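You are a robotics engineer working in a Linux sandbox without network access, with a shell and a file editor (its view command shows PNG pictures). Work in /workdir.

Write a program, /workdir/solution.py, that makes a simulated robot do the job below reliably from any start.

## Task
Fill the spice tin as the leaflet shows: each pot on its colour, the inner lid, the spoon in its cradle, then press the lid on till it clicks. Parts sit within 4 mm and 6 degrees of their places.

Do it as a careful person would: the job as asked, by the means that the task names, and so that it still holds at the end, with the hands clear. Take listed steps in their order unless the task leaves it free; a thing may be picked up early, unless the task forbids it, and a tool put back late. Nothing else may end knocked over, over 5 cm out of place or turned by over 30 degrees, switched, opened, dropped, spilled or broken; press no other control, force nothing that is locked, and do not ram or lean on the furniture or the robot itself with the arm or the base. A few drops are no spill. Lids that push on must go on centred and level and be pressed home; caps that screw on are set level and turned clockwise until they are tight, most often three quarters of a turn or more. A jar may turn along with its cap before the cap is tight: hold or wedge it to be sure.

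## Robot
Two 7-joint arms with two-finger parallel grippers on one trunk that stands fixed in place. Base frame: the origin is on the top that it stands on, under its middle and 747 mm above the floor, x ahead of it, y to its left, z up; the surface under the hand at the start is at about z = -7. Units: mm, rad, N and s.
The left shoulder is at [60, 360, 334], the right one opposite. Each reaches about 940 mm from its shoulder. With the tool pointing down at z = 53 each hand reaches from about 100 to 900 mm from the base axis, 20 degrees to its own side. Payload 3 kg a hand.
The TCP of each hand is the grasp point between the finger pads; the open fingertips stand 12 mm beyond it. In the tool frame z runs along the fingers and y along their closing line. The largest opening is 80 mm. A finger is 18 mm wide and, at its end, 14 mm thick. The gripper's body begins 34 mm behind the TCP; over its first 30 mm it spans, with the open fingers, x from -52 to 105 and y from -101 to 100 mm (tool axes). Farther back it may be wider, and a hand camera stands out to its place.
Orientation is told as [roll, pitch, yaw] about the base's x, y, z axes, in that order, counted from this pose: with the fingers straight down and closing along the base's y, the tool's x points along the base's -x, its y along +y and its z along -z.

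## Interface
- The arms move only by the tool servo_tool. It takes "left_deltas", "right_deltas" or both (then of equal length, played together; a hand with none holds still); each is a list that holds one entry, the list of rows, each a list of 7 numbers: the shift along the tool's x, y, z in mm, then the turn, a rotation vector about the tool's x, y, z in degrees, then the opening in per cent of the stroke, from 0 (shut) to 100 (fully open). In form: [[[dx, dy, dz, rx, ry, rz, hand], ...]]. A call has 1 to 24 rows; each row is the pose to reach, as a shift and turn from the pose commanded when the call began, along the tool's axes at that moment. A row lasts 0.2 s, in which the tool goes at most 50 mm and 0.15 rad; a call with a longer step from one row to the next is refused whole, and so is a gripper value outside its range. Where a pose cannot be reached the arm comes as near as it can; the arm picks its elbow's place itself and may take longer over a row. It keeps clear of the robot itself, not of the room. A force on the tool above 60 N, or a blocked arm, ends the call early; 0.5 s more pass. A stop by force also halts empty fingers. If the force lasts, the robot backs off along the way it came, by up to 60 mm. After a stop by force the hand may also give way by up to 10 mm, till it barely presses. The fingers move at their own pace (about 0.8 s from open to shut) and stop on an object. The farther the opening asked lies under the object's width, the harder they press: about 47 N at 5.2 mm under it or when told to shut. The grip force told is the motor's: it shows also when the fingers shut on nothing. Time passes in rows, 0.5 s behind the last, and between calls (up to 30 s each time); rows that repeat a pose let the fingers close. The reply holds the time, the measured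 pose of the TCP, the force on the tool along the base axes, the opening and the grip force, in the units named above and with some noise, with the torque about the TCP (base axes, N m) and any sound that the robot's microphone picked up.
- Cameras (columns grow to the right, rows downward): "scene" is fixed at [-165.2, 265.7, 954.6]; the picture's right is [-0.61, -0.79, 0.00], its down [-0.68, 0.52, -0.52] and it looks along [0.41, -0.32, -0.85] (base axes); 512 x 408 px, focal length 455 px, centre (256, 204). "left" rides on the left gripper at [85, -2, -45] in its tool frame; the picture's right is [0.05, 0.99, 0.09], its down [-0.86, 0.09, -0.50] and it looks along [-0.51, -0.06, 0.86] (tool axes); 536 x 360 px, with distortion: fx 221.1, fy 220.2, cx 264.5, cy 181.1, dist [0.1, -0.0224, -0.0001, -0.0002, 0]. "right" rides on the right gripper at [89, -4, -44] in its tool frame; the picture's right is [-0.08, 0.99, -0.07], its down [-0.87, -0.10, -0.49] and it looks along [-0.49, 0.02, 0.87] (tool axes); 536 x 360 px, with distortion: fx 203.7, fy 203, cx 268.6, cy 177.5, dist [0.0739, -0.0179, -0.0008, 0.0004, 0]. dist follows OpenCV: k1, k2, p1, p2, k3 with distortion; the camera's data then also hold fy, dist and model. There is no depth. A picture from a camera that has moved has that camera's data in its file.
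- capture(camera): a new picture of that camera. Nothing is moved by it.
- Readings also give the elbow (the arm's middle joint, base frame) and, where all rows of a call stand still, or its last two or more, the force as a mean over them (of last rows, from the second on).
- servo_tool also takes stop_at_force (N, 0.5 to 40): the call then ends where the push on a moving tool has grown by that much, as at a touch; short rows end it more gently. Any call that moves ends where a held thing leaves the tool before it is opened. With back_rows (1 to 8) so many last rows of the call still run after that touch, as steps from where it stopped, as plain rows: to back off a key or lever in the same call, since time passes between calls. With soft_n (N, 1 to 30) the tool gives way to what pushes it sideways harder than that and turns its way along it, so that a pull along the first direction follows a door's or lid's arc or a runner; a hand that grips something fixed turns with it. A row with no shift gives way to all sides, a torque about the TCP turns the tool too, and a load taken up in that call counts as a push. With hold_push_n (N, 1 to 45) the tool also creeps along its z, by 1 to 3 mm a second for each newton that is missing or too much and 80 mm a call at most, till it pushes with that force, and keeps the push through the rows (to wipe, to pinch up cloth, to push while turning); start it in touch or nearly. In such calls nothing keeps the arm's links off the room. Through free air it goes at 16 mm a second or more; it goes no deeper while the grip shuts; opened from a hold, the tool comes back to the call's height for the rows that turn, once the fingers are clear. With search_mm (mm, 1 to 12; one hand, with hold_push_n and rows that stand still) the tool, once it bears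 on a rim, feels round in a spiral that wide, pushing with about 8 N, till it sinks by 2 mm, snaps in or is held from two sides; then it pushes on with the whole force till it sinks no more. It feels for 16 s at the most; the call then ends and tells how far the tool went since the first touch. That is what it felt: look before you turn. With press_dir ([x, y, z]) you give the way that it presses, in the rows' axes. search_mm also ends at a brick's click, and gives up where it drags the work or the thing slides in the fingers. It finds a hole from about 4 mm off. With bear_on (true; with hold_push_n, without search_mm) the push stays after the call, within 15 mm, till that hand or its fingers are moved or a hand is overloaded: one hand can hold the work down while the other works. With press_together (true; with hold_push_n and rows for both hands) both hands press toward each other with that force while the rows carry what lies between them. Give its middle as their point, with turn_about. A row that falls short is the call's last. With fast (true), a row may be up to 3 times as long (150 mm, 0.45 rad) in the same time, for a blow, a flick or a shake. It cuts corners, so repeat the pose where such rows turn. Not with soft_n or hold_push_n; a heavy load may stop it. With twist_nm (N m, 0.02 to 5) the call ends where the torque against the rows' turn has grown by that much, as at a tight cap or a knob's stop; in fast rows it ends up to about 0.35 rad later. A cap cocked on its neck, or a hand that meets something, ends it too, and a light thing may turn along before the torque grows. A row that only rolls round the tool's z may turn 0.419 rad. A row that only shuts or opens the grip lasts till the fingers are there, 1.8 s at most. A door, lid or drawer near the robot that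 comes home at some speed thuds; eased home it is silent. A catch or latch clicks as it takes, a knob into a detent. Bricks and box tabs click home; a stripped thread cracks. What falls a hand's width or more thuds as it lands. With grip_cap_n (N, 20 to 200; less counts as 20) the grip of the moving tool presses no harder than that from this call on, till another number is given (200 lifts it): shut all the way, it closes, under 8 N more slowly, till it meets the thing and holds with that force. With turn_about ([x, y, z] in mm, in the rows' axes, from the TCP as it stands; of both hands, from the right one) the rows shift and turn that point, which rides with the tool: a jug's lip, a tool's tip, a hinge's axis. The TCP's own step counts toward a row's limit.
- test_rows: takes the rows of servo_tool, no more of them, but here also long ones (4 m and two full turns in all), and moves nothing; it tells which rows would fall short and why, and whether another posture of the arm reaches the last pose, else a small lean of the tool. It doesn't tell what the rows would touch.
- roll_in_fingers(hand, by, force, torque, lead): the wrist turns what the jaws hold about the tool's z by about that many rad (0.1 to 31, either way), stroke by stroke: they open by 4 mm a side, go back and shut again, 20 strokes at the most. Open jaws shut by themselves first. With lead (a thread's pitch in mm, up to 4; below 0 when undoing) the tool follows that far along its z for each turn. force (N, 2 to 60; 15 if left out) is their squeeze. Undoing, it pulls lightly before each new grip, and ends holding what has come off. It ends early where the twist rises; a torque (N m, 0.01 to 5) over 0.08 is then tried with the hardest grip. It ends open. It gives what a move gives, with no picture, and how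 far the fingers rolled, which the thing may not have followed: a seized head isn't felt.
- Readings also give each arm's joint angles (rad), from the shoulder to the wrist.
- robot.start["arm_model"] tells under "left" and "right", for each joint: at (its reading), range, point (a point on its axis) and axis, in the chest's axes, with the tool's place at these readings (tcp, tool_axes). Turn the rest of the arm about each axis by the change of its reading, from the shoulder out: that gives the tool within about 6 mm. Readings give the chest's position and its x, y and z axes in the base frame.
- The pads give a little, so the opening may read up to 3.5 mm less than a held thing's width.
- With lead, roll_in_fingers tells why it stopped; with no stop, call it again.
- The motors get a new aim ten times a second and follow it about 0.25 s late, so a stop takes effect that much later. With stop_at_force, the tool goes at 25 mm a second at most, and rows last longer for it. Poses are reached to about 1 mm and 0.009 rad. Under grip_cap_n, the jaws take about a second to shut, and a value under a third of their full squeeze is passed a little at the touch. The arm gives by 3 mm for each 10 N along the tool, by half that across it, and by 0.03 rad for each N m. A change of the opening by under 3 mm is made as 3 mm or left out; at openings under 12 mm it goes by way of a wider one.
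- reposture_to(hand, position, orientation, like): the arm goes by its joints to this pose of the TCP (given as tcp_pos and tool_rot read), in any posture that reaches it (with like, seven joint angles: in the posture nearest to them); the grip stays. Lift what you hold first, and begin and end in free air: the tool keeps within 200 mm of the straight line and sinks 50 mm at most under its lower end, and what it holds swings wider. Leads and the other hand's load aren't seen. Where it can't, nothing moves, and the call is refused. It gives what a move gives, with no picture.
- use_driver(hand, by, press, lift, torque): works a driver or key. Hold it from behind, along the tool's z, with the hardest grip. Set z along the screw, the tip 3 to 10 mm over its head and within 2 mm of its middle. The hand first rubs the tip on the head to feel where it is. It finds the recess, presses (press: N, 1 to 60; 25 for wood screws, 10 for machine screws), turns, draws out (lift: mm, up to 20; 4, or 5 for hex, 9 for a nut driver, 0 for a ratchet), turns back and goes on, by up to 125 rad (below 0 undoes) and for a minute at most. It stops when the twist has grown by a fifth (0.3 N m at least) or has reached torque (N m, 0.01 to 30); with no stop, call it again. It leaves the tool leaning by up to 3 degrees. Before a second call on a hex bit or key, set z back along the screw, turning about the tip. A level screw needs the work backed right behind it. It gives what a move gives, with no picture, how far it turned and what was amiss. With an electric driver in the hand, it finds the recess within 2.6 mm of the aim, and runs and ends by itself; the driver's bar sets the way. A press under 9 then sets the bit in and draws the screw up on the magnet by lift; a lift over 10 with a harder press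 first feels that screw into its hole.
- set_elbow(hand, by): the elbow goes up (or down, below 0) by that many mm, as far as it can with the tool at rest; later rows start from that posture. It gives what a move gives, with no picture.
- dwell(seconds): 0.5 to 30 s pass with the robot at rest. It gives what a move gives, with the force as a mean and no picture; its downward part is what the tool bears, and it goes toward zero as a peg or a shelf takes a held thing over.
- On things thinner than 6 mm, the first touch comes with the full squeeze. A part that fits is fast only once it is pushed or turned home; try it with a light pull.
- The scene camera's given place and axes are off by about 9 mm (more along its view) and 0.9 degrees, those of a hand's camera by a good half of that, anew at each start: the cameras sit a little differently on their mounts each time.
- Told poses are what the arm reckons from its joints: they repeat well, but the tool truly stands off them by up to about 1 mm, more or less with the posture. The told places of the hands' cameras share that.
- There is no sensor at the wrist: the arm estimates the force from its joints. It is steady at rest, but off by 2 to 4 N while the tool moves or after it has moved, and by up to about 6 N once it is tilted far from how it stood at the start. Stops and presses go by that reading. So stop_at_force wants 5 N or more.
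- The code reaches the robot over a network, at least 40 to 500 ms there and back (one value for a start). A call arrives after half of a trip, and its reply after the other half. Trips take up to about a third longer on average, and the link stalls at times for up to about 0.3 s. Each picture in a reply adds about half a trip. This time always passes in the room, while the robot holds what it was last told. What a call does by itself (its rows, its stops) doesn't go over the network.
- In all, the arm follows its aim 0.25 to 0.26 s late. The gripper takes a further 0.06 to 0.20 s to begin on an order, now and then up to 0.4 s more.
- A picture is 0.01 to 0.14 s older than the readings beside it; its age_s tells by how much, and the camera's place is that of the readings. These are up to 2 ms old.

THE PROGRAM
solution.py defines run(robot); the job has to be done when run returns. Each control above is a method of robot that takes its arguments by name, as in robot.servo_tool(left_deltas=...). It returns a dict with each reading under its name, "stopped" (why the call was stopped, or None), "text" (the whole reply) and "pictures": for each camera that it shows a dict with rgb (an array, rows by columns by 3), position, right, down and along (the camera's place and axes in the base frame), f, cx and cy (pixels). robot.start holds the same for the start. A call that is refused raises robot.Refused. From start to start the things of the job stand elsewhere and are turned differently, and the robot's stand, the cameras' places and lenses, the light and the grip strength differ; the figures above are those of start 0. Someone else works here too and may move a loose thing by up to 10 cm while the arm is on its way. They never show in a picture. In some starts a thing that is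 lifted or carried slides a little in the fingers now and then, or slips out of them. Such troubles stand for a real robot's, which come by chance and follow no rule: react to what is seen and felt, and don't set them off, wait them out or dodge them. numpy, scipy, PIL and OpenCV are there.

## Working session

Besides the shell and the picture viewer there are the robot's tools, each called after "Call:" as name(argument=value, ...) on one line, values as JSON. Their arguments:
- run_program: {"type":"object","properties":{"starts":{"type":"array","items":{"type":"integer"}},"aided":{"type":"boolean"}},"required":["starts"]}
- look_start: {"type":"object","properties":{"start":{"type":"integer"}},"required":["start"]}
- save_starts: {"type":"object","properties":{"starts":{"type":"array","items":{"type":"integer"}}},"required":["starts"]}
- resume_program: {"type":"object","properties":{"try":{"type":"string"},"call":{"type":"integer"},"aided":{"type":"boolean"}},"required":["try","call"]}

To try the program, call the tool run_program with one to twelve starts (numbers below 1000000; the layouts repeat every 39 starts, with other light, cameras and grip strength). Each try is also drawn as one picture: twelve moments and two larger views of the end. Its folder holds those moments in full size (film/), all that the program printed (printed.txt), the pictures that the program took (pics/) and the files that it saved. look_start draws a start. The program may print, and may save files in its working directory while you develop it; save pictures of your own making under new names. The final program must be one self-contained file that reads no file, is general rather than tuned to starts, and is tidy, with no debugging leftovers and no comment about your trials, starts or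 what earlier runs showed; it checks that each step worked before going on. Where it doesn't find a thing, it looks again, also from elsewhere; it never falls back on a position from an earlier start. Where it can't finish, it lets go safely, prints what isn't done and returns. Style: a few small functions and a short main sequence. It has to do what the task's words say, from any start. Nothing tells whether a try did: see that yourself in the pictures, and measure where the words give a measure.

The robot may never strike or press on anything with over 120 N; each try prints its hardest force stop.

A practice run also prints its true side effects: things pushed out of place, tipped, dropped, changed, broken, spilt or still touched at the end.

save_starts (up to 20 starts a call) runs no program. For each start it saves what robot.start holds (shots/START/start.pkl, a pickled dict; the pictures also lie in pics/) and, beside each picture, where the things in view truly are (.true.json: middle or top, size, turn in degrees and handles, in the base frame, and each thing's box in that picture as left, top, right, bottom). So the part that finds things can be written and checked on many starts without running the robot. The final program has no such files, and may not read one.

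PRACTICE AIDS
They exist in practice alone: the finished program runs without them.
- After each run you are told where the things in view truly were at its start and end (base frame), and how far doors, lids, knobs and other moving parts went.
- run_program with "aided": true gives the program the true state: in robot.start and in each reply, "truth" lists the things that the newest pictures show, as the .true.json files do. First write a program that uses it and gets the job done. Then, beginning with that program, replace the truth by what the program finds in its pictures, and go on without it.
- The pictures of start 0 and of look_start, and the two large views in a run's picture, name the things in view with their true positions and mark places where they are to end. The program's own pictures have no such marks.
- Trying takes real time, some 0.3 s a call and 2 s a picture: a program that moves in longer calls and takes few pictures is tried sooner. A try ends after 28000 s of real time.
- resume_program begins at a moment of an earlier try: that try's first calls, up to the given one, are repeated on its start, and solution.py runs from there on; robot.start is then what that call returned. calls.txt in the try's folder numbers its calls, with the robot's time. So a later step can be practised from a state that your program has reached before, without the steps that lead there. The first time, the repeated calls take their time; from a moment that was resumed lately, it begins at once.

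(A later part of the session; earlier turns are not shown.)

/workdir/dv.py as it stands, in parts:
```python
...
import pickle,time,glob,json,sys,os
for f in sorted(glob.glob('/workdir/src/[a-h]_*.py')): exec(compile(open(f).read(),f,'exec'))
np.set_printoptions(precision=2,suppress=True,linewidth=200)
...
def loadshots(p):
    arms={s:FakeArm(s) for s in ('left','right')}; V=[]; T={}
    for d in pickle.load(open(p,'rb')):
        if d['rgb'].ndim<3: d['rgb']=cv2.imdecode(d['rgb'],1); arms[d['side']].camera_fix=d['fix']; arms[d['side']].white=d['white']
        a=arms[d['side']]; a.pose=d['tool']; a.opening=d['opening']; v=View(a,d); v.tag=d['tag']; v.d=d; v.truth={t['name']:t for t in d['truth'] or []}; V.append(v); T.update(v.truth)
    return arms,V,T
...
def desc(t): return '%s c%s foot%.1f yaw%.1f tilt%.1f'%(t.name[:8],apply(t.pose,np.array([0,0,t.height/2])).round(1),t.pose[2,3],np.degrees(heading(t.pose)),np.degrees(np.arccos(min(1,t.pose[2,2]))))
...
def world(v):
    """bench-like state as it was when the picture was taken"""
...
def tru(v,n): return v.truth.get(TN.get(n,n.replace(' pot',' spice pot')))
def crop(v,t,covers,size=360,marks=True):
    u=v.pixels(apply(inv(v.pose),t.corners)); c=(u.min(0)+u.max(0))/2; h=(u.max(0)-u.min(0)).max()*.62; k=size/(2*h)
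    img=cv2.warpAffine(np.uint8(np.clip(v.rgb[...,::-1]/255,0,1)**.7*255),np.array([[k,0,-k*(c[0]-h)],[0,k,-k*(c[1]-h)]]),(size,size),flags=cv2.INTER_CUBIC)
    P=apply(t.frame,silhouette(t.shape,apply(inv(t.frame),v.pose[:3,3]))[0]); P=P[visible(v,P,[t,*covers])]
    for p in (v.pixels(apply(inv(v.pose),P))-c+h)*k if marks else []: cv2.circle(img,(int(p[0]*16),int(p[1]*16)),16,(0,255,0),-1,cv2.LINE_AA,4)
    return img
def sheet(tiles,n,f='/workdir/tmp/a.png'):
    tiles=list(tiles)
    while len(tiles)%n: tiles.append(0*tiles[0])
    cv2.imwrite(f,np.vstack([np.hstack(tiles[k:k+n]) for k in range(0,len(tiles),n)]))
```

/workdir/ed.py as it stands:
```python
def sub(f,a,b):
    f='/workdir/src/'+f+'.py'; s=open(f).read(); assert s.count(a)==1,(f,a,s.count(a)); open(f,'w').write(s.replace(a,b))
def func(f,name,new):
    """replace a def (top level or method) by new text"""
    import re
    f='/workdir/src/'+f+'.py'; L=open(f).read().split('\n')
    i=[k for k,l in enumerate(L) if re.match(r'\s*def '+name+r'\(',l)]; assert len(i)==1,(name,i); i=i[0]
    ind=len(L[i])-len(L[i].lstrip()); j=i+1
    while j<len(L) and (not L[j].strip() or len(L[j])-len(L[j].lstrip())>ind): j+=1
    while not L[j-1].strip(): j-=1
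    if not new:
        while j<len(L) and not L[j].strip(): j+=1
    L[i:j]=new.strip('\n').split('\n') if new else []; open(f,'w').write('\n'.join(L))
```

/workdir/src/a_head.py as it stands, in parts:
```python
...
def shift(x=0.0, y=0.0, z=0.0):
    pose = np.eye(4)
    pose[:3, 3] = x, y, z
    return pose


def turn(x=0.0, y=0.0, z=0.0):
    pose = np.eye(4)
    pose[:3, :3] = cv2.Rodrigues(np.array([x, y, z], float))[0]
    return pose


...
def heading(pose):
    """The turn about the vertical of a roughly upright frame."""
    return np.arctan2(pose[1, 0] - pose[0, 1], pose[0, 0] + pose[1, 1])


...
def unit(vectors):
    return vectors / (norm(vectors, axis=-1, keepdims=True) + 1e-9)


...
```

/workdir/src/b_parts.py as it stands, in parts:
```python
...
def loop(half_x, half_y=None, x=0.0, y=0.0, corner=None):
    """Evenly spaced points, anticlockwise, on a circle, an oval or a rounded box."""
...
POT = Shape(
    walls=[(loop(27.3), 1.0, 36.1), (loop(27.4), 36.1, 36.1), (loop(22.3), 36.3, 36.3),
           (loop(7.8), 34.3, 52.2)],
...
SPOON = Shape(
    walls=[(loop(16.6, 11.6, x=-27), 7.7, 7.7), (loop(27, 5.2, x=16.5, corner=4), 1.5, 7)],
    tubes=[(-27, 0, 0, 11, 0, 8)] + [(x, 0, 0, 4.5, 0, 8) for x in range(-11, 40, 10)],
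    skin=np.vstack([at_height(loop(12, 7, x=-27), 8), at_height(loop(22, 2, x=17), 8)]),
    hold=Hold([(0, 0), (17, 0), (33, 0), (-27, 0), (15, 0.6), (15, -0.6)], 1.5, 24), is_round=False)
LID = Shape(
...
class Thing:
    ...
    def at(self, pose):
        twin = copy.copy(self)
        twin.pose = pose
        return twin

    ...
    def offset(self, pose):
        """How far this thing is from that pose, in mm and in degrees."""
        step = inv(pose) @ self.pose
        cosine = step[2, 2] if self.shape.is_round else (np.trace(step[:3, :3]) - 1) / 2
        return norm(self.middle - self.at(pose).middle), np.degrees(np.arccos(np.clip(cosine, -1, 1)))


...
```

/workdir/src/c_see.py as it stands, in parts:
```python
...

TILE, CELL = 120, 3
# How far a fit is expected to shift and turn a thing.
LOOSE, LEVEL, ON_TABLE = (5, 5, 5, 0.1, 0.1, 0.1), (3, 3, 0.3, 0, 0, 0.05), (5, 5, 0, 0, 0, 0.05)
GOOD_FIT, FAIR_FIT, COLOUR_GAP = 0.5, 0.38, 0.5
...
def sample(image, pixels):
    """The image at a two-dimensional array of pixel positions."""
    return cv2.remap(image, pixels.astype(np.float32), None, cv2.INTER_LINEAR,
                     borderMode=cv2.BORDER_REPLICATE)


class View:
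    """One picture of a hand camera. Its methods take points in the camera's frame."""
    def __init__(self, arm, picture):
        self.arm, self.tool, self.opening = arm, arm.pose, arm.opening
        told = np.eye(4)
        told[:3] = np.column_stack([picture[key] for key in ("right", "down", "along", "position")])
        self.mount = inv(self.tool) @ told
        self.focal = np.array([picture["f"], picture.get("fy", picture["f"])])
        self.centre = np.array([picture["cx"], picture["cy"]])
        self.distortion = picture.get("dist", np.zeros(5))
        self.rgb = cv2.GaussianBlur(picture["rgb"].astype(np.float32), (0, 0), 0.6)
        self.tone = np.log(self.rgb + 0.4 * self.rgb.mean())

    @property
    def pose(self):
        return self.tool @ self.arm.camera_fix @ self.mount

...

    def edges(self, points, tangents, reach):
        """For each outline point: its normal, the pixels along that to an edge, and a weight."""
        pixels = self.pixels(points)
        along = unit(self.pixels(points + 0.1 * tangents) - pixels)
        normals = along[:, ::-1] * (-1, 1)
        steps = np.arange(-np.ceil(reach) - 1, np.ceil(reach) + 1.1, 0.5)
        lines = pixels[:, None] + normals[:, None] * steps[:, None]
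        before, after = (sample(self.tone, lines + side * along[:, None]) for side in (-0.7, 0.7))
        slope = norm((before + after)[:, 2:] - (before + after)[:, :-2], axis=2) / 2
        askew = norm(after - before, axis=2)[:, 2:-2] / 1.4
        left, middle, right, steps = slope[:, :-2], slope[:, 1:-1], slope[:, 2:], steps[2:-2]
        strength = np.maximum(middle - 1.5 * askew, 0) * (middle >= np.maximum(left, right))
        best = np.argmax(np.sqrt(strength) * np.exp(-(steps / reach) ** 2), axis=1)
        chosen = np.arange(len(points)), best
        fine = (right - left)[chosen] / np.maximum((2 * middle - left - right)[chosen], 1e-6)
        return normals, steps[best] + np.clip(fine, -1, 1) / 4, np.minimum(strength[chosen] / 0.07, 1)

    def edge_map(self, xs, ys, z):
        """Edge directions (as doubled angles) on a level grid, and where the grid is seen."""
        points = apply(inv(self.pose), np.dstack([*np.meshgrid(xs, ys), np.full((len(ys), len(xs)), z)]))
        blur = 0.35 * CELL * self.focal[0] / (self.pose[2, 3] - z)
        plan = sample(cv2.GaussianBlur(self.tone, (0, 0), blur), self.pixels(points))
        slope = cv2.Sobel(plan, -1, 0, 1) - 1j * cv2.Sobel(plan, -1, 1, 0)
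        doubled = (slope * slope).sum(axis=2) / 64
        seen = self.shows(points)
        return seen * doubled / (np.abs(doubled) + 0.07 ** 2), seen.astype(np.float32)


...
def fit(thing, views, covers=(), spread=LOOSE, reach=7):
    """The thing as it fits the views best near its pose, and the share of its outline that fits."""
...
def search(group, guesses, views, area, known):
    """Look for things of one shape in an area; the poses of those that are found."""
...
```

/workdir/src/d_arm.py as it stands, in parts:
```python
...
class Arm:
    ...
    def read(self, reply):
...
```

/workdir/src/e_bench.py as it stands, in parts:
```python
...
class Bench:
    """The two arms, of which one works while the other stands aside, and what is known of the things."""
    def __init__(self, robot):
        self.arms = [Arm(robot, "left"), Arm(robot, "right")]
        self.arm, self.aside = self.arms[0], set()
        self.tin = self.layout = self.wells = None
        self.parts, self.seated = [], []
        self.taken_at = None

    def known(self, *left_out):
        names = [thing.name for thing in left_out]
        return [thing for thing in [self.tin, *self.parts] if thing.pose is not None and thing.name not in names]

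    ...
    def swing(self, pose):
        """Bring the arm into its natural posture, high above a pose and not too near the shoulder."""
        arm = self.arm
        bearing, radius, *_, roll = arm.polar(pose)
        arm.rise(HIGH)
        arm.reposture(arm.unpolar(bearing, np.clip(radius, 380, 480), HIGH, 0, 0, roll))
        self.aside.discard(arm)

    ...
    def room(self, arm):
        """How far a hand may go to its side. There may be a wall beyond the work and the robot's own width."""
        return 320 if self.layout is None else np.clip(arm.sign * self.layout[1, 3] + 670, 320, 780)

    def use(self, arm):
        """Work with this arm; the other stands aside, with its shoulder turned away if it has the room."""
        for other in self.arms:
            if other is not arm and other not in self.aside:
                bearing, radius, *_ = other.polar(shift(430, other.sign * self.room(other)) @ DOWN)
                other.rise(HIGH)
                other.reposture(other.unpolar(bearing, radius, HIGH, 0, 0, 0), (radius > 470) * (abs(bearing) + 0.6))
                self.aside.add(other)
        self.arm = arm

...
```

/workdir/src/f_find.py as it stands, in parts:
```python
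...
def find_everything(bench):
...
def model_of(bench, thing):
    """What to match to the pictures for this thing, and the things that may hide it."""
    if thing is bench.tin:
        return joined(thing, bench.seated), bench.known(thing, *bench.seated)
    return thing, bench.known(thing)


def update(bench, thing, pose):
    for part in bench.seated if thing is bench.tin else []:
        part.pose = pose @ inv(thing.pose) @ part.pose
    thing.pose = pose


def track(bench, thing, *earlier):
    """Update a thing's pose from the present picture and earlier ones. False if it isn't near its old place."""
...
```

```bash
cd /workdir && for s in 27 35; do sed -n '/measure/,$p' runs/013_start$s/log.txt | sed 's/F \[[^]]*\]//' | cut -c1-330; done; sed -n '/PUT spoon/,$p' runs/013_start37/log.txt | sed 's/ q \[[^]]*\]//' | cut -c1-170 | head -64
cat > tmp/t9.py <<'E'
import sys; sys.path.insert(0,'/workdir')
from dv import *
tiles=[]
arms,V,T=loadshots(f'runs/{sys.argv[1]}/shots.pkl'); name=sys.argv[2]
for i in map(int,sys.argv[3:]):
    v=V[i]; b=world(V[min(i+1,len(V)-1)]); sp=b.T[name]; t=tru(v,name) or tru(V[i+1],name)
    tp=sp.at(shift(*t['centre'])@turn(z=np.radians(t['yaw']))@shift(z=-sp.height/2))
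    print(i,t['centre'],t['size'],t['yaw'],t['tilt'],desc(sp),b.tin.pose[2,3].round(1))
    im=crop(v,tp,[],300,False); cv2.putText(im,str(i),(3,18),0,.6,(0,0,255),2); tiles.append(im)
sheet(tiles,4)
E
python3 tmp/t9.py 013_start37 spoon 58 59 60 61 63 64 65 66 67 69 72 80
```

```text
  24.2   measure s1.051 sc0.79 tin c[305.5 428.7  45. ] yaw29.6 tilt0.0 ERR [-0.5 -0.3 -0. ] dyaw 120.6 ttilt 0 (0.2s)
  24.2      test right hand would fall short: row 4, 5, 6 (row 4: the arm would meet the other arm; short by 40.0 mm and 0.052 rad; another posture of the arm reaches the last pose)
  24.2      test right hand would fall short: row 4, 5, 6 (row 4: the arm would meet the other arm; short by 40.0 mm and 0.052 rad; another posture of the arm reaches the last pose)
  29.0      servo r [350.4 -47.6 320.2] rot [ 0. 23. 51.]  w 80.1 q [ 0.5 -0.1  0.3  2.2  0.   1.5 -0.1] 
  31.1      repos r [195.8 100.3 319.6] rot [-0.  0. 58.]  w 80.1 q [ 1.2 -0.2  0.   2.3  0.   1.   0.3] 
  34.1      servo r [281.1 391.1 187.2] rot [ 0. -8. 58.]  w 80.1 q [ 1.2  0.8  0.1  1.2 -0.1  1.   0.4] 
  34.1      test right hand would fall short: row 2, 3, 4, 5, 6 (row 2: the arm would meet the other arm; short by 5.0 mm and 0.122 rad; no clear posture reaches the last pose from here; it does with the tool turned b
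  34.1      test right hand would fall short: row 2, 3, 4, 5, 6 (row 2: the arm would meet the other arm; short by 5.0 mm and 0.122 rad; no clear posture reaches the last pose from here; it does with the tool turned b
  36.0      servo r [280.8 391.1 236.4] rot [ 0. -8. 58.]  w 80.1 q [ 1.2  0.8  0.1  1.2 -0.1  1.   0.3] right hand out of reach, approached as far as the arm can: row 2 (row 2: the arm would meet the other arm; short by 39.0 mm and 0.0 rad)
  36.0 TROUBLE the right arm stopped: out of reach
  36.9      servo r [280.9 391.1 236.7] rot [ 0. -8. 58.]  w 80.1 q [ 1.2  0.8  0.1  1.2 -0.1  1.   0.3] right hand out of reach, approached as far as the arm can: row 1 (row 1: the arm would meet the other arm; short by 7.0 mm and 0.0 rad)
  36.9 TROUBLE the right arm stopped: out of reach
  37.9      servo r [280.9 391.2 236.8] rot [ 0. -9. 58.]  w 80.1 q [ 1.2  0.8  0.1  1.2 -0.1  1.   0.3] right hand out of reach, approached as far as the arm can: row 1 (row 1: the arm would meet the other arm; short by 42.0 mm and 0.0 rad)
  37.9 TROUBLE the right arm stopped: out of reach
  37.9 END cpu 3.64987542
  29.3   measure s0.949 sc0.77 tin c[293.9 349.5  43.9] yaw31.5 tilt0.0 ERR [-1.1  0.5 -0.1] dyaw 120.5 ttilt 0 (0.2s)
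  29.3      test right hand would fall short: row 4, 5, 6 (row 4: the arm would meet the other arm; short by 51.0 mm and 0.052 rad; no clear posture reaches the last pose from here; it does with the tool turned by [0.
  29.3      test right hand would fall short: row 4, 5, 6 (row 4: the arm would meet the other arm; short by 51.0 mm and 0.052 rad; no clear posture reaches the last pose from here; it does with the tool turned by [0.
  34.5      servo r [350.7 -46.5 320.5] rot [ 0. 23. 52.]  w 79.9 q [ 0.5 -0.1  0.3  2.2  0.   1.5 -0.1] 
  36.6      repos r [207.5  96.5 320. ] rot [ 0.  0. 42.]  w 79.9 q [ 1.2 -0.2  0.   2.3  0.   1.   0.5] 
  36.6      test right hand would fall short: row 3, 4, 5, 6 (row 3: the arm would meet the other arm; short by 11.0 mm and 0.0 rad; no clear posture reaches the last pose from here; it does with the tool turned by [0
  36.6      test right hand would fall short: row 3, 4, 5, 6 (row 3: the arm would meet the other arm; short by 11.0 mm and 0.0 rad; no clear posture reaches the last pose from here; it does with the tool turned by [0
  36.6 TROUBLE the right arm finds no way
  38.4      servo r [207.6  96.5 345.1] rot [ 0.  0. 42.]  w 79.9 q [ 1.2 -0.2  0.   2.3  0.   1.1  0.5] 
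  39.8      servo r [207.6  96.5 344.8] rot [ 0.  0. 42.]  w 79.9 q [ 1.2 -0.2  0.   2.3  0.   1.1  0.5] 
  39.8 END cpu 3.833186793
 366.9 PUT spoon
 366.9   seated? False [215.3  13.6] (0.0s)
 366.9   move left STOPOVER [383.1 183.9   3.6] (3.5s)
 372.7      servo r [311.3 -65.  319.4] rot [-0.  1. 36.] F [ 1.   0.  -0.2] w 26.6 
 376.2      repos r [ 430.2 -735.4  319.7] rot [  0.   0. -45.] F [1.6 0.3 0.9] w 26.6 
 380.8      repos l [ 185.6 -103.5  319.8] rot [ -0.  -0. -35.] F [ 0.9 -2.2  0. ] w 24.6 
 383.5      servo l [ 234.8 -287.8  148.2] rot [  0.  20. -35.] F [-0.6 -0.3 -0.2] w 40.6 
 383.5   track #58 ok sc0.71 mm0.09 spoon c[ 231.1 -274.     8.9] yaw-66.2 tilt0.0 ERR [ 1.1 -2.  -3.1] dyaw 0.8 ttilt 5 (0.0s)
 386.0      servo l [ 237.1 -287.5  148.8] rot [ -0.  10. -32.] F [-1.  -1.1  0.7] w 40.6 
 390.6      servo l [ 242.1 -290.5   51.2] rot [  0.  10. -32.] F [-0.4 -0.7  0.9] w 40.6 
 390.6   track #59 ok sc0.70 mm0.21 spoon c[ 231.6 -272.7    7.9] yaw-68.4 tilt8.3 ERR [ 1.6 -0.7 -4.1] dyaw -1.4 ttilt 5 (0.1s)
 393.8      servo l [ 236.2 -286.2   19.8] rot [ -0.   2. -34.] F [ 0.  -0.2  1.8] w 40.6 
 395.4      servo l [ 236.2 -286.1   19.7] rot [ -1.   2. -34.] F [-0.1  0.   1.4] w 10.9 
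 397.5      servo l [ 235.6 -286.7  149.2] rot [ -1.   2. -34.] F [ 1.8 -1.2 -1. ] w 10.9 
 401.5      servo l [386.1 168.4 147. ] rot [  0.  10. -84.] F [-0.1 -2.  -0.7] w 10.9 
 401.5   track held #60 ok sc0.65 mm0.00 spoon c[383.9 186.6 142.5] yaw-83.0 tilt4.2 ERR [-0.1  0.6  1.5] dyaw -0.0 ttilt 3 (0.0s)
 407.7      servo l [384.4 166.4  30. ] rot [  1.   6. -84.] F [-0.3 -1.9 -0.5] w 10.9 
 410.2      servo l [385.7 166.2  17.7] rot [  1.   6. -84.] F [-0.5  0.1  1. ] w 10.9 stopped in row 9 (left hand): TOUCH
 410.2   lower ok dz 4.3 (0.1s)
 411.7      servo l [385.7 166.2  17.8] rot [  1.   6. -84.] F [-0.1  0.2  0.7] w 19.9 
 412.8      servo l [385.5 163.4  42.4] rot [  1.   6. -84.] F [-0.1  1.3 -0.6] w 19.9 
 414.9      servo l [385.6 163.8 149.4] rot [  1.   6. -84.] F [ 0.5 -0.7 -1.4] w 19.9 
 414.9   track #62 ok sc0.61 mm0.19 spoon c[383.9 183.    7.7] yaw-85.7 tilt0.0 ERR [-1.1 -0.  -0.3] dyaw -0.7 ttilt 0 (0.1s)
 414.9   seated? False [290.3   2.4] (0.0s)
 414.9   seated? False [290.3   2.4] (0.0s)
 414.9   move left (0.0s)
 417.5      servo l [383.9 182.6 147.9] rot [ -0.   0. -86.] F [ 0.  -1.  -0.8] w 40.9 
 417.5   track #63 ok sc0.72 mm0.20 spoon c[383.5 183.4   7.7] yaw-85.8 tilt0.0 ERR [-1.5  0.4 -0.3] dyaw -0.8 ttilt 0 (0.0s)
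 420.1      servo l [383.5 183.3 148.4] rot [ -0.   0. -86.] F [-0.5 -1.9 -0.1] w 40.9 
 424.7      servo l [384.4 184.2  48.9] rot [  0.  -0. -85.] F [ 0.7 -1.2  1.1] w 40.9 
 424.7   track #64 ok sc0.56 mm0.12 spoon c[384.2 183.    7.8] yaw-85.5 tilt0.0 ERR [-0.8  0.  -0.2] dyaw -0.5 ttilt 0 (0.1s)
 427.5      servo l [384.1 182.3  17.5] rot [  0.   0. -85.] F [0.3 0.9 0.7] w 40.9 
 429.1      servo l [384.  182.3  17.6] rot [  0.   0. -85.] F [0.4 0.9 0.6] w 10.9 
 431.2      servo l [383.  183.6 148.8] rot [  0.   0. -86.] F [ 0.4 -0.3 -1. ] w 10.9 
 434.5      servo l [262.4 -72.  149.1] rot [  0.  -0. -83.] F [ 1.   0.7 -1. ] w 10.9 
 434.5   track #65 ok sc0.56 mm0.00 tin c[310.8 -65.6  41.4] yaw-82.5 tilt0.0 ERR [-0.2  0.4 -0.6] dyaw 1.5 ttilt 0 (0.3s)
 434.5   track held #65 ok sc0.67 mm0.00 spoon c[261.7 -70.3 140.4] yaw-83.8 tilt0.5 ERR [-0.3  1.7  1.4] dyaw 0.2 ttilt 1 (0.0s)
 437.7      servo l [263.4 -73.7 101.1] rot [ -1.   0. -82.] F [0.7 0.2 0.9] w 10.9 
 440.6      servo l [262.9 -74.6  88.9] rot [ -0.  -0. -82.] F [-0.5 -1.1 -0.3] w 10.9 stopped in row 11 (left hand): TOUCH
 440.6   lower ok dz 4.9 (0.1s)
 442.1      servo l [262.3 -73.3  89.1] rot [ -0.  -0. -82.] F [ 0.5 -1.1 -0.6] w 19.9 
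 443.1      servo l [262.  -73.8 114.3] rot [ -0.  -0. -82.] F [ 1.3 -1.1 -0.8] w 19.9 
 444.6      servo l [262.3 -73.9 148.4] rot [ -0.  -0. -82.] F [ 1.1 -1.  -1.7] w 19.9 
 444.6   track #67 ok sc0.69 mm0.11 spoon c[263.9 -70.7  78.5] yaw-83.5 tilt7.9 ERR [-1.1  2.3  3.5] dyaw 0.5 ttilt 0 (0.1s)
 444.6   track #67 ok sc0.60 mm0.00 tin c[310.7 -65.9  41.4] yaw-83.2 tilt0.0 ERR [-0.3  0.1 -0.6] dyaw 0.8 ttilt 0 (0.5s)
 444.6   seated? False [3.9 7.9] (0.0s)
 444.6   seated? False [3.9 7.9] (0.0s)
 444.6   move left (0.0s)
 447.7      servo l [265.4 -70.8 147.8] rot [ -8.  -8. -82.] F [ 0.3 -0.9  0.2] w 40.9 
 447.7   track #68 ok sc0.73 mm0.06 spoon c[264.3 -69.1  80.4] yaw-84.0 tilt4.8 ERR [-0.7  3.9  5.4] dyaw -0.0 ttilt 0 (0.1s)
 450.2      servo l [264.7 -70.1 149.1] rot [ -4.  -7. -84.] F [ 0.6 -0.2 -1.6] w 40.9 
 451.9      servo l [267.5 -64.7 122.6] rot [ -4.  -7. -83.] F [ 0.  -0.2  0.6] w 40.9 
 451.9   track #69 ok sc0.66 mm0.06 spoon c[264.5 -69.6  80.3] yaw-84.1 tilt0.0 ERR [-0.5  3.4  5.3] dyaw -0.1 ttilt 0 (0.1s)
 454.9      servo l [264.  -70.1  91.2] rot [  0. -10. -84.] F [-0.2 -1.1  0.4] w 40.9 
 456.6      servo l [263.9 -70.1  90.9] rot [  0. -10. -84.] F [-0.2 -1.3  0.3] w 10.4 
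 458.1      servo l [264.2 -69.5 148.8] rot [  0. -10. -84.] F [ 1.  -0.7 -2.6] w 10.4 
 460.1      servo l [262.  -72.1 148.2] rot [  0. -10. -83.] F [ 1.   0.  -2.1] w 10.4 
 460.1   track #70 ok sc0.55 mm0.00 tin c[311.1 -66.7  41.4] yaw-83.3 tilt0.0 ERR [ 0.1 -0.7 -0.6] dyaw 0.7 ttilt 0 (0.3s)
 460.1   track held #70 ok sc0.66 mm0.00 spoon c[262.7 -75.3 132.6] yaw-84.1 tilt1.4 ERR [-0.3 -0.3 -0.4] dyaw -1.1 ttilt 0 (0.0s)
 463.0      servo l [260.9 -68.8 107.4] rot [  1. -11. -83.] F [0.9 0.3 0.2] w 10.4 
 465.5      servo l [261.4 -69.   96.8] rot [  1. -12. -83.] F [-0.1 -0.1  1. ] w 10.4 stopped in row 9 (left hand): TOUCH
 465.5   lower JAM dz 6.1 (0.0s)
 466.9      servo l [261.3 -68.5 148.4] rot [  1. -12. -83.] F [ 1.5  0.4 -1.2] w 10.4 
 466.9   track #71 ok sc0.57 mm0.00 tin c[310.8 -66.1  41.4] yaw-83.7 tilt0.0 ERR [-0.2 -0.1 -0.6] dyaw 0.3 ttilt 0 (0.3s)
58 [230.0, -272.0, 12.0] [90.0, 24.0, 8.0] -67.0 5 spoon c[ 231.1 -274.     8.9] foot4.8 yaw-66.2 tilt0.0 3.6
59 [230.0, -272.0, 12.0] [90.0, 24.0, 8.0] -67.0 5 spoon c[384.4 183.6 136.3] foot132.2 yaw-83.7 tilt0.3 3.6
60 [384.0, 186.0, 141.0] [90.0, 24.0, 8.0] -83.0 3 spoon c[383.7 184.1   7.7] foot3.6 yaw-83.5 tilt0.0 3.6
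61 [385.0, 183.0, 8.0] [90.0, 24.0, 8.0] -85.0 0 spoon c[383.7 184.1   7.7] foot3.6 yaw-83.5 tilt0.0 3.6
63 [385.0, 183.0, 8.0] [90.0, 24.0, 8.0] -85.0 0 spoon c[383.5 183.4   7.7] foot3.6 yaw-85.8 tilt0.0 3.6
64 [385.0, 183.0, 8.0] [90.0, 24.0, 8.0] -85.0 0 spoon c[262.4 -72.  139.7] foot135.6 yaw-83.5 tilt0.3 3.6
65 [262.0, -72.0, 139.0] [90.0, 24.0, 8.0] -84.0 1 spoon c[262.1 -72.9  75.2] foot71.1 yaw-82.5 tilt0.2 3.6
66 [265.0, -73.0, 75.0] [90.0, 24.0, 8.0] -84.0 0 spoon c[262.1 -72.9  75.2] foot71.1 yaw-82.5 tilt0.2 3.6
67 [265.0, -73.0, 75.0] [90.0, 24.0, 8.0] -84.0 0 spoon c[263.9 -70.7  78.5] foot74.4 yaw-83.5 tilt7.9 3.6
69 [265.0, -73.0, 75.0] [90.0, 24.0, 8.0] -84.0 0 spoon c[262.1 -72.1 137.6] foot133.5 yaw-83.4 tilt0.4 3.6
72 [263.0, -70.0, 75.0] [90.0, 24.0, 8.0] -83.0 0 spoon c[262.8 -71.3  75.2] foot71.1 yaw-83.8 tilt0.1 3.6
80 [263.0, -72.0, 75.0] [90.0, 24.0, 8.0] -83.0 0 spoon c[262.  -69.2  81.3] foot77.2 yaw-83.0 tilt0.0 3.6
```

View /workdir/tmp/a.png

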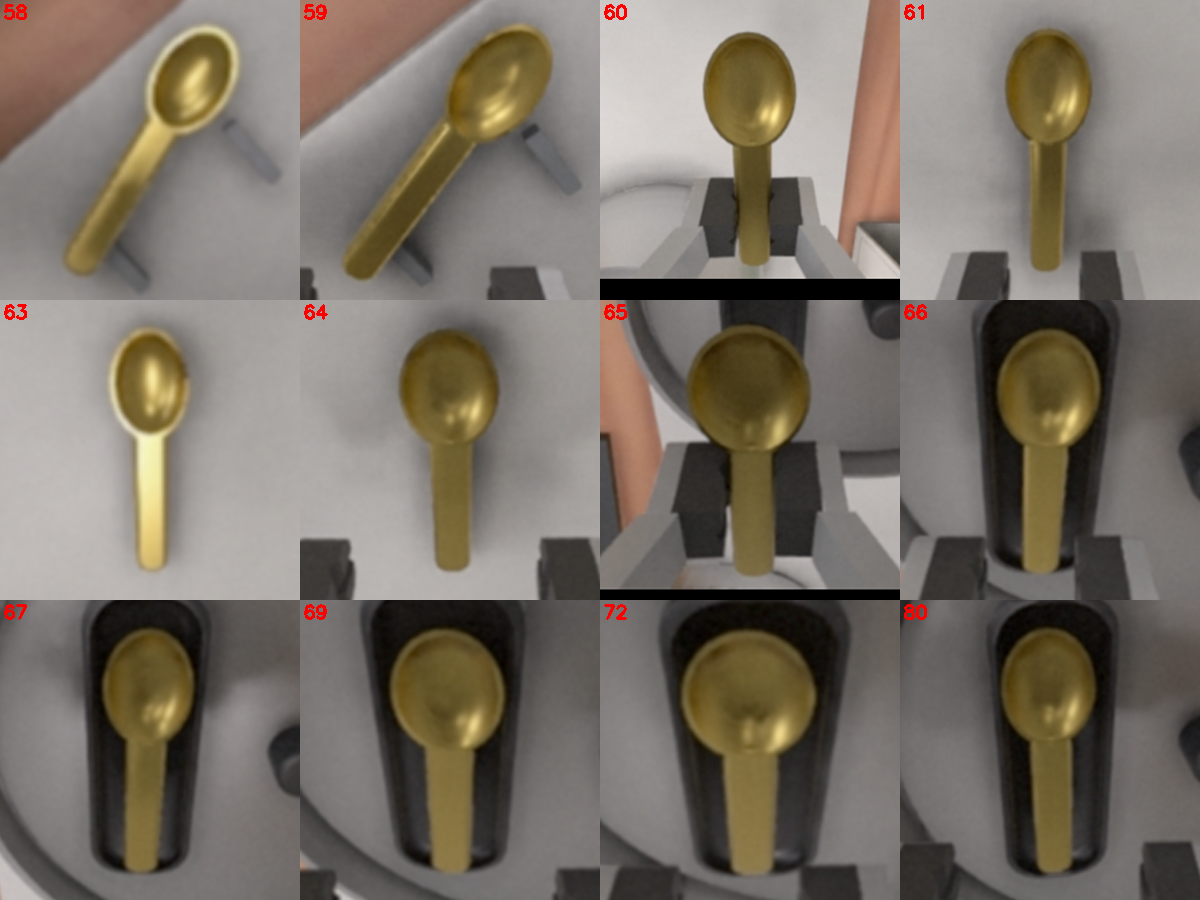

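```bash
cd /workdir && ls runs; cat > tmp/reg.py <<'E'
"""single-view fits started at the truth: bias per shape"""
import sys; sys.path.insert(0,'/workdir')
import dv
from dv import *
def cases(pats):
    C=[]
    for d in sorted(sum((glob.glob(f'/workdir/runs/{p}*') for p in pats),[])):
        arms,V,T=loadshots(d+'/shots.pkl'); seen=set()
        for l in open(d+'/log.txt'):
            m=re.search(r'track( held)? #(\d+) ok sc\S+ mm\S+ (.*?) c\[',l)
            if not m or m.groups() in seen: continue
            seen.add(m.groups()); v=V[int(m[2])]; t=tru(v,m[3])
            if not t or t['tilt']>0: continue
            C.append((d[-11:],int(m[2]),v,m[3],t,bool(m[1])))
    return C
def setup(c):
    d,i,v,n,t,held=c; b=world(v); th=b.T[n]
    update(b,th,shift(*t['centre'])@turn(z=np.radians(t['yaw']))@shift(z=-th.height/2))
    kind=(n[-3:] if 'pot' in n else n)+(' held' if held else ' in' if n!='tin' and norm((th.middle-b.tin.middle)[:2])<90 else '')+(' %d'%(len(b.seated)//4) if n=='tin' else '')
    return b,th,kind
def stats(C,label):
    R={}
    for c in C:
        b,th,kind=setup(c); v=c[2]; m,cov=model_of(b,th)
        f,sc=dv.fit(m,[v],cov,LOOSE,3); e=f.middle-m.middle; ray=unit(m.middle-v.pose[:3,3])
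        R.setdefault(kind,[]).append((e@ray,norm(e-ray*(e@ray)),f.offset(m.pose)[1],sc))
    print(label)
    for k in sorted(R): r=np.array(R[k]); print('   %-14s n%3d depth %5.1f +-%4.1f  lat %.1f ang %.1f (max %4.1f) sc %.2f (min %.2f)'%(k,len(r),np.median(r[:,0]),r[:,0].std(),np.median(r[:,1]),np.median(r[:,2]),r[:,2].max(),r[:,3].mean(),r[:,3].min()))
if __name__=='__main__':
    C=cases(sys.argv[1:]); stats(C,'now')
E
python3 - <<'E'
from ed import *
sub('b_parts','walls=[(loop(16.6, 11.6, x=-27), 7.7, 7.7), (loop(27, 5.2, x=16.5, corner=4), 1.5, 7)]','walls=[(loop(17, 12, x=-27), 7.7, 7.7), (loop(27.3, 5.5, x=16.7, corner=4), 1.5, 7)]')
E
cat > tmp/t12.py <<'E'
import sys; sys.path.insert(0,'/workdir/tmp')
from reg import *
import inspect
C=cases(['011','013']); stats(C,'log')
src=open('src/c_see.py').read(); i=src.index('    def edges'); j=src.index('    def edge_map')
import textwrap
for p in (1,2):
    s=textwrap.dedent(src[i:j]).replace('before, after = (sample(self.tone, lines + side * along[:, None]) for side in (-0.7, 0.7))',
     f'both = np.array([sample(self.rgb, lines + side * along[:, None]) for side in (-0.7, 0.7)]); m=both.mean(axis=(0,2),keepdims=True); before, after = both**{p}/{p}/m**({p}-1)/(m+.4*self.rgb.mean())')
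    exec(s,dv.__dict__); View.edges=dv.edges; stats(C,p)
E
python3 tmp/t12.py
```

```text
002_start1
004_start0
005_start0
006_start0
006_start21
006_start39
007_start0
008_start21
009_start21
010_start0
010_start21
011_start21
011_start35
011_start8
012_start21
013_start27
013_start35
013_start37
log
   inner lid      n  6 depth   0.3 +- 0.4  lat 1.0 ang 0.8 (max  1.0) sc 0.73 (min 0.66)
   inner lid held n  3 depth  -0.1 +- 0.4  lat 0.8 ang 0.9 (max  1.2) sc 0.76 (min 0.75)
   inner lid in   n  3 depth   0.9 +- 0.1  lat 0.6 ang 0.5 (max  0.8) sc 0.75 (min 0.73)
   pot            n 43 depth   0.2 +- 0.5  lat 0.5 ang 0.5 (max  1.3) sc 0.77 (min 0.64)
   pot held       n 18 depth   0.2 +- 0.7  lat 0.4 ang 0.9 (max  1.4) sc 0.72 (min 0.62)
   pot in         n 21 depth  -1.0 +- 1.0  lat 0.5 ang 0.6 (max  3.6) sc 0.71 (min 0.52)
   spoon          n 34 depth   3.0 +- 3.5  lat 0.8 ang 1.9 (max  4.3) sc 0.73 (min 0.57)
   spoon held     n  1 depth   3.6 +- 0.0  lat 0.1 ang 2.7 (max  2.7) sc 0.58 (min 0.58)
   spoon in       n 16 depth  -2.7 +- 2.0  lat 0.8 ang 1.8 (max  5.9) sc 0.72 (min 0.58)
   tin 0          n 26 depth   0.4 +- 0.3  lat 0.6 ang 0.4 (max  0.6) sc 0.84 (min 0.76)
   tin 1          n 24 depth   0.2 +- 0.2  lat 0.5 ang 0.4 (max  1.1) sc 0.76 (min 0.63)
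   tin 2          n 27 depth   0.5 +- 0.4  lat 0.5 ang 1.0 (max  4.7) sc 0.71 (min 0.53)
1
   inner lid      n  6 depth   0.2 +- 0.5  lat 0.9 ang 0.8 (max  0.9) sc 0.75 (min 0.67)
   inner lid held n  3 depth  -0.2 +- 0.4  lat 0.8 ang 1.0 (max  1.1) sc 0.74 (min 0.73)
   inner lid in   n  3 depth   1.0 +- 0.1  lat 0.5 ang 0.5 (max  0.8) sc 0.76 (min 0.73)
   pot            n 43 depth  -0.2 +- 0.4  lat 0.6 ang 0.5 (max  1.1) sc 0.77 (min 0.66)
   pot held       n 18 depth  -0.1 +- 0.5  lat 0.4 ang 0.9 (max  1.4) sc 0.73 (min 0.61)
   pot in         n 21 depth  -0.8 +- 0.7  lat 0.5 ang 0.6 (max  2.4) sc 0.72 (min 0.56)
   spoon          n 34 depth   1.9 +- 3.4  lat 0.7 ang 2.3 (max  4.8) sc 0.75 (min 0.63)
   spoon held     n  1 depth   0.5 +- 0.0  lat 0.2 ang 0.8 (max  0.8) sc 0.65 (min 0.65)
   spoon in       n 16 depth  -1.5 +- 1.5  lat 0.7 ang 1.6 (max  6.2) sc 0.71 (min 0.58)
   tin 0          n 26 depth   0.3 +- 0.3  lat 0.6 ang 0.5 (max  0.6) sc 0.85 (min 0.79)
   tin 1          n 24 depth   0.1 +- 0.2  lat 0.5 ang 0.4 (max  0.9) sc 0.78 (min 0.65)
   tin 2          n 27 depth   0.4 +- 0.3  lat 0.5 ang 1.1 (max  5.1) sc 0.71 (min 0.53)
2
   inner lid      n  6 depth   0.2 +- 0.7  lat 0.9 ang 0.7 (max  1.2) sc 0.78 (min 0.72)
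   inner lid held n  3 depth  -0.2 +- 0.4  lat 0.9 ang 1.0 (max  1.2) sc 0.73 (min 0.71)
   inner lid in   n  3 depth   1.2 +- 0.1  lat 0.5 ang 0.7 (max  1.0) sc 0.79 (min 0.77)
   pot            n 43 depth  -0.8 +- 0.4  lat 0.6 ang 0.6 (max  1.2) sc 0.77 (min 0.66)
   pot held       n 18 depth  -0.4 +- 0.4  lat 0.4 ang 1.1 (max  1.7) sc 0.72 (min 0.61)
   pot in         n 21 depth  -0.8 +- 0.7  lat 0.5 ang 0.7 (max  1.4) sc 0.70 (min 0.55)
   spoon          n 34 depth  -0.5 +- 2.8  lat 0.6 ang 2.2 (max  5.4) sc 0.76 (min 0.58)
   spoon held     n  1 depth   0.2 +- 0.0  lat 0.2 ang 0.5 (max  0.5) sc 0.66 (min 0.66)
   spoon in       n 16 depth   0.6 +- 0.9  lat 0.7 ang 2.0 (max  3.9) sc 0.71 (min 0.59)
   tin 0          n 26 depth   0.1 +- 0.3  lat 0.6 ang 0.4 (max  0.7) sc 0.81 (min 0.74)
   tin 1          n 24 depth  -0.0 +- 0.2  lat 0.5 ang 0.4 (max  0.8) sc 0.77 (min 0.62)
   tin 2          n 27 depth   0.1 +- 1.2  lat 0.6 ang 0.9 (max  5.0) sc 0.69 (min 0.51)
```

```bash
cd /workdir && python3 - <<'E'
from ed import *
sub('c_see','''        before, after = (sample(self.tone, lines + side * along[:, None]) for side in (-0.7, 0.7))
''','''        both = np.array([sample(self.rgb, lines + side * along[:, None]) for side in (-0.7, 0.7)]) + 1
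        mean = both.mean(axis=(0, 2), keepdims=True)
        before, after = (both / mean) ** GAMMA / GAMMA * mean / (mean + self.haze)
''')
sub('c_see','''        self.tone = np.log(self.rgb + 0.4 * self.rgb.mean())
''','''        self.haze = 0.4 * self.rgb.mean()
        self.tone = np.log(self.rgb + self.haze)
''')
sub('c_see','TILE, CELL = 120, 3\n','TILE, CELL = 120, 3\nGAMMA = 1.75  # blurred edges keep their place only in linear light\n')
sub('b_parts','(15, -0.6)], 1.5, 24)','(15, -0.6)], 3.0, 24)')
sub('b_parts','walls=[(loop(27.3), 1.0, 36.1), (loop(27.4), 36.1, 36.1)','walls=[(loop(27.4), 1.0, 36.1), (loop(27.5), 36.1, 36.1)')
sub('e_bench','self.arm, self.aside = self.arms[0], set()','self.arm, self.aside = self.arms[0], {}')
sub('e_bench','self.aside.discard(arm)','self.aside.pop(arm, None)')
sub('e_bench','if other is not arm and other not in self.aside:','if other is not arm and self.aside.get(other, 0) < self.room(other) - 20:')
sub('e_bench','self.aside.add(other)','self.aside[other] = self.room(other)')
E
python3 tmp/reg.py 011 013
cat > tmp/t13.py <<'E'
import sys; sys.path.insert(0,'/workdir')
from dv import *
import dv
arms,V,T=loadshots('runs/013_start37/shots.pkl')
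for i in (59,62,64,67,73,78):
    v=V[i]; b=world(v); sp=b.T['spoon']; t=tru(v,'spoon'); vs=[v,V[i-1]]; cov=b.known(sp)
    level = sp.at(shift(*sp.middle) @ turn(z=heading(sp.pose)) @ shift(z=-sp.height / 2))
    print(i,t['centre'],t['yaw'],t['tilt'])
    for f,s in [fit(level, vs, cov, LEVEL, 3), fit(sp, vs, cov, LOOSE, 3), fit(sp, vs, cov, LOOSE, 9)]: print('    ',round(s,2),desc(f))
E
python3 tmp/t13.py
```

```text
now
   inner lid      n  6 depth   0.1 +- 0.6  lat 0.8 ang 0.7 (max  1.1) sc 0.77 (min 0.72)
   inner lid held n  3 depth  -0.2 +- 0.4  lat 0.9 ang 1.0 (max  1.1) sc 0.74 (min 0.72)
   inner lid in   n  3 depth   1.2 +- 0.1  lat 0.5 ang 0.7 (max  0.8) sc 0.77 (min 0.73)
   pot            n 43 depth  -0.2 +- 0.3  lat 0.6 ang 0.6 (max  1.2) sc 0.78 (min 0.66)
   pot held       n 18 depth  -0.0 +- 0.5  lat 0.4 ang 1.0 (max  1.6) sc 0.73 (min 0.59)
   pot in         n 21 depth  -0.4 +- 0.7  lat 0.5 ang 0.6 (max  1.3) sc 0.71 (min 0.57)
   spoon          n 34 depth  -0.1 +- 2.9  lat 0.6 ang 2.2 (max  5.4) sc 0.75 (min 0.59)
   spoon held     n  1 depth   0.3 +- 0.0  lat 0.2 ang 0.7 (max  0.7) sc 0.64 (min 0.64)
   spoon in       n 16 depth   0.2 +- 1.0  lat 0.6 ang 1.6 (max  3.2) sc 0.71 (min 0.59)
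   tin 0          n 26 depth   0.2 +- 0.3  lat 0.6 ang 0.5 (max  0.7) sc 0.83 (min 0.78)
   tin 1          n 24 depth   0.0 +- 0.2  lat 0.5 ang 0.4 (max  0.9) sc 0.78 (min 0.63)
   tin 2          n 27 depth   0.1 +- 1.3  lat 0.6 ang 0.9 (max  5.0) sc 0.70 (min 0.51)
59 [230.0, -272.0, 12.0] -67.0 5
     0.72 spoon c[ 231.2 -273.1    9. ] foot4.9 yaw-66.0 tilt0.0
     0.65 spoon c[ 231.6 -272.8    8.2] foot4.1 yaw-68.1 tilt7.3
     0.64 spoon c[ 231.6 -272.7    7.7] foot3.7 yaw-68.2 tilt10.6
62 [385.0, 183.0, 8.0] -85.0 0
     0.56 spoon c[384.2 182.8   7.6] foot3.5 yaw-85.4 tilt0.0
     0.64 spoon c[384.  182.8   7.6] foot3.5 yaw-85.2 tilt5.8
     0.61 spoon c[383.8 182.5   6.6] foot2.5 yaw-86.0 tilt1.1
64 [385.0, 183.0, 8.0] -85.0 0
     0.62 spoon c[384.3 182.8   7.7] foot3.6 yaw-85.5 tilt0.0
     0.68 spoon c[384.3 183.2   8.3] foot4.2 yaw-85.5 tilt1.9
     0.69 spoon c[384.3 183.2   8.3] foot4.2 yaw-85.4 tilt2.1
67 [265.0, -73.0, 75.0] -84.0 0
     0.76 spoon c[264.6 -73.5  75.1] foot71.0 yaw-83.9 tilt0.0
     0.8 spoon c[264.4 -73.5  74.4] foot70.3 yaw-83.8 tilt3.5
     0.8 spoon c[264.4 -73.6  74.4] foot70.3 yaw-83.8 tilt3.5
73 [263.0, -70.0, 75.0] -83.0 0
     0.81 spoon c[262.6 -70.7  75.2] foot71.1 yaw-83.3 tilt0.0
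     0.81 spoon c[262.5 -70.1  75.5] foot71.4 yaw-83.3 tilt1.4
     0.82 spoon c[262.5 -70.1  75.5] foot71.4 yaw-83.3 tilt1.4
78 [263.0, -72.0, 75.0] -83.0 0
     0.76 spoon c[262.2 -72.5  75.1] foot71.0 yaw-82.9 tilt0.0
     0.78 spoon c[262.1 -72.2  74.9] foot70.8 yaw-82.9 tilt2.2
     0.79 spoon c[262.1 -72.2  74.9] foot70.8 yaw-82.9 tilt2.3
```

```bash
cd /workdir && cat > tmp/sv.py <<'E'
"""replay of find_everything on saved surveys"""
import sys; sys.path.insert(0,'/workdir')
import dv
from dv import *
def replay(d):
    arms,V,T=loadshots(d+'/shots.pkl'); V=[v for v in V if len(v.d['things'])<=1]; T={}
    for v in V: T.update(v.truth)
    for a in arms.values(): a.camera_fix=np.eye(4); a.white=np.ones(3); a.sign=1 if a.side=='left' else -1
    b=Bench.__new__(Bench); b.arms=list(arms.values()); b.parts=[]; b.seated=[]; b.tin=b.layout=None
    first=[v for v in V if not v.d['things']]; rest=[v for v in V if v.d['things']]
    def survey(arm,s):
        b.arm=arm
        return [v for v in first if v.arm is arm] if s is dv.INNER_SIGHTS else [v for v in rest if v.arm is arm][:-3]
    cnt=itertools.count()
    b.survey=survey; b.look_at=lambda *a:[v for v in rest if v.arm is b.arm][-3:][next(cnt)%3]
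    t0=time.process_time(); dv.find_everything(b); V[0].truth=T
    print(d[-11:],len(V),'%.0fs'%(time.process_time()-t0),' '.join('%s %s'%(t.name[:3],'MISSING' if t.pose is None else (t.middle-tru(V[0],t.name)['centre']).round().astype(int).tolist()) for t in [b.tin]+b.parts if tru(V[0],t.name)).replace(', ',','))
    return b,V
if __name__=='__main__':
    for d in sorted(sum((glob.glob(f'/workdir/runs/{p}*') for p in sys.argv[1:]),[])):
        b,V=replay(d); print([ (a.camera_fix[:3,3],np.degrees(cv2.Rodrigues(a.camera_fix[:3,:3])[0].ravel())) for a in b.arms])
E
python3 tmp/sv.py 011_start21 011_start8 013_start37
```

```text
011_start21 16 43s tin [0,0,-1] pur [0,0,0] red [0,0,0] yel [0,0,-1] ora [0,0,0] gre [1,0,1] blu [0,0,-1] bla [0,-1,-1] inn [0,-1,0] spo [0,-1,-1] lid [-1,-1,-4]
[(array([-1.81,  5.41,  1.31]), array([-0.11,  0.13, -0.26])), (array([ 0.39, -0.54, -6.34]), array([-0.09, -0.3 ,  0.35]))]
/011_start8 16 50s tin [0,0,0] pur [0,0,0] red [0,-1,0] yel [0,0,0] ora [-1,-1,0] gre [0,0,0] blu [0,0,-1] bla [0,0,0] inn [0,0,0] spo [0,0,-1] lid [0,0,-1]
[(array([-1.06,  6.79, -1.89]), array([ 0.19,  0.16, -0.48])), (array([ 4.11, -0.98, -2.04]), array([-0.32,  0.14, -0.08]))]
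013_start37 17 48s tin [1,0,0] pur [0,0,0] red [1,0,0] yel [0,0,0] ora [0,1,0] gre [0,0,0] blu [1,0,1] bla [0,1,-1] inn [1,0,0] spo [0,0,-2] lid [-1,0,-3]
[(array([0.21, 3.72, 0.15]), array([ 0.21, -0.24, -0.22])), (array([-5.04,  1.25,  2.31]), array([-0.47,  0.06,  0.47]))]
```

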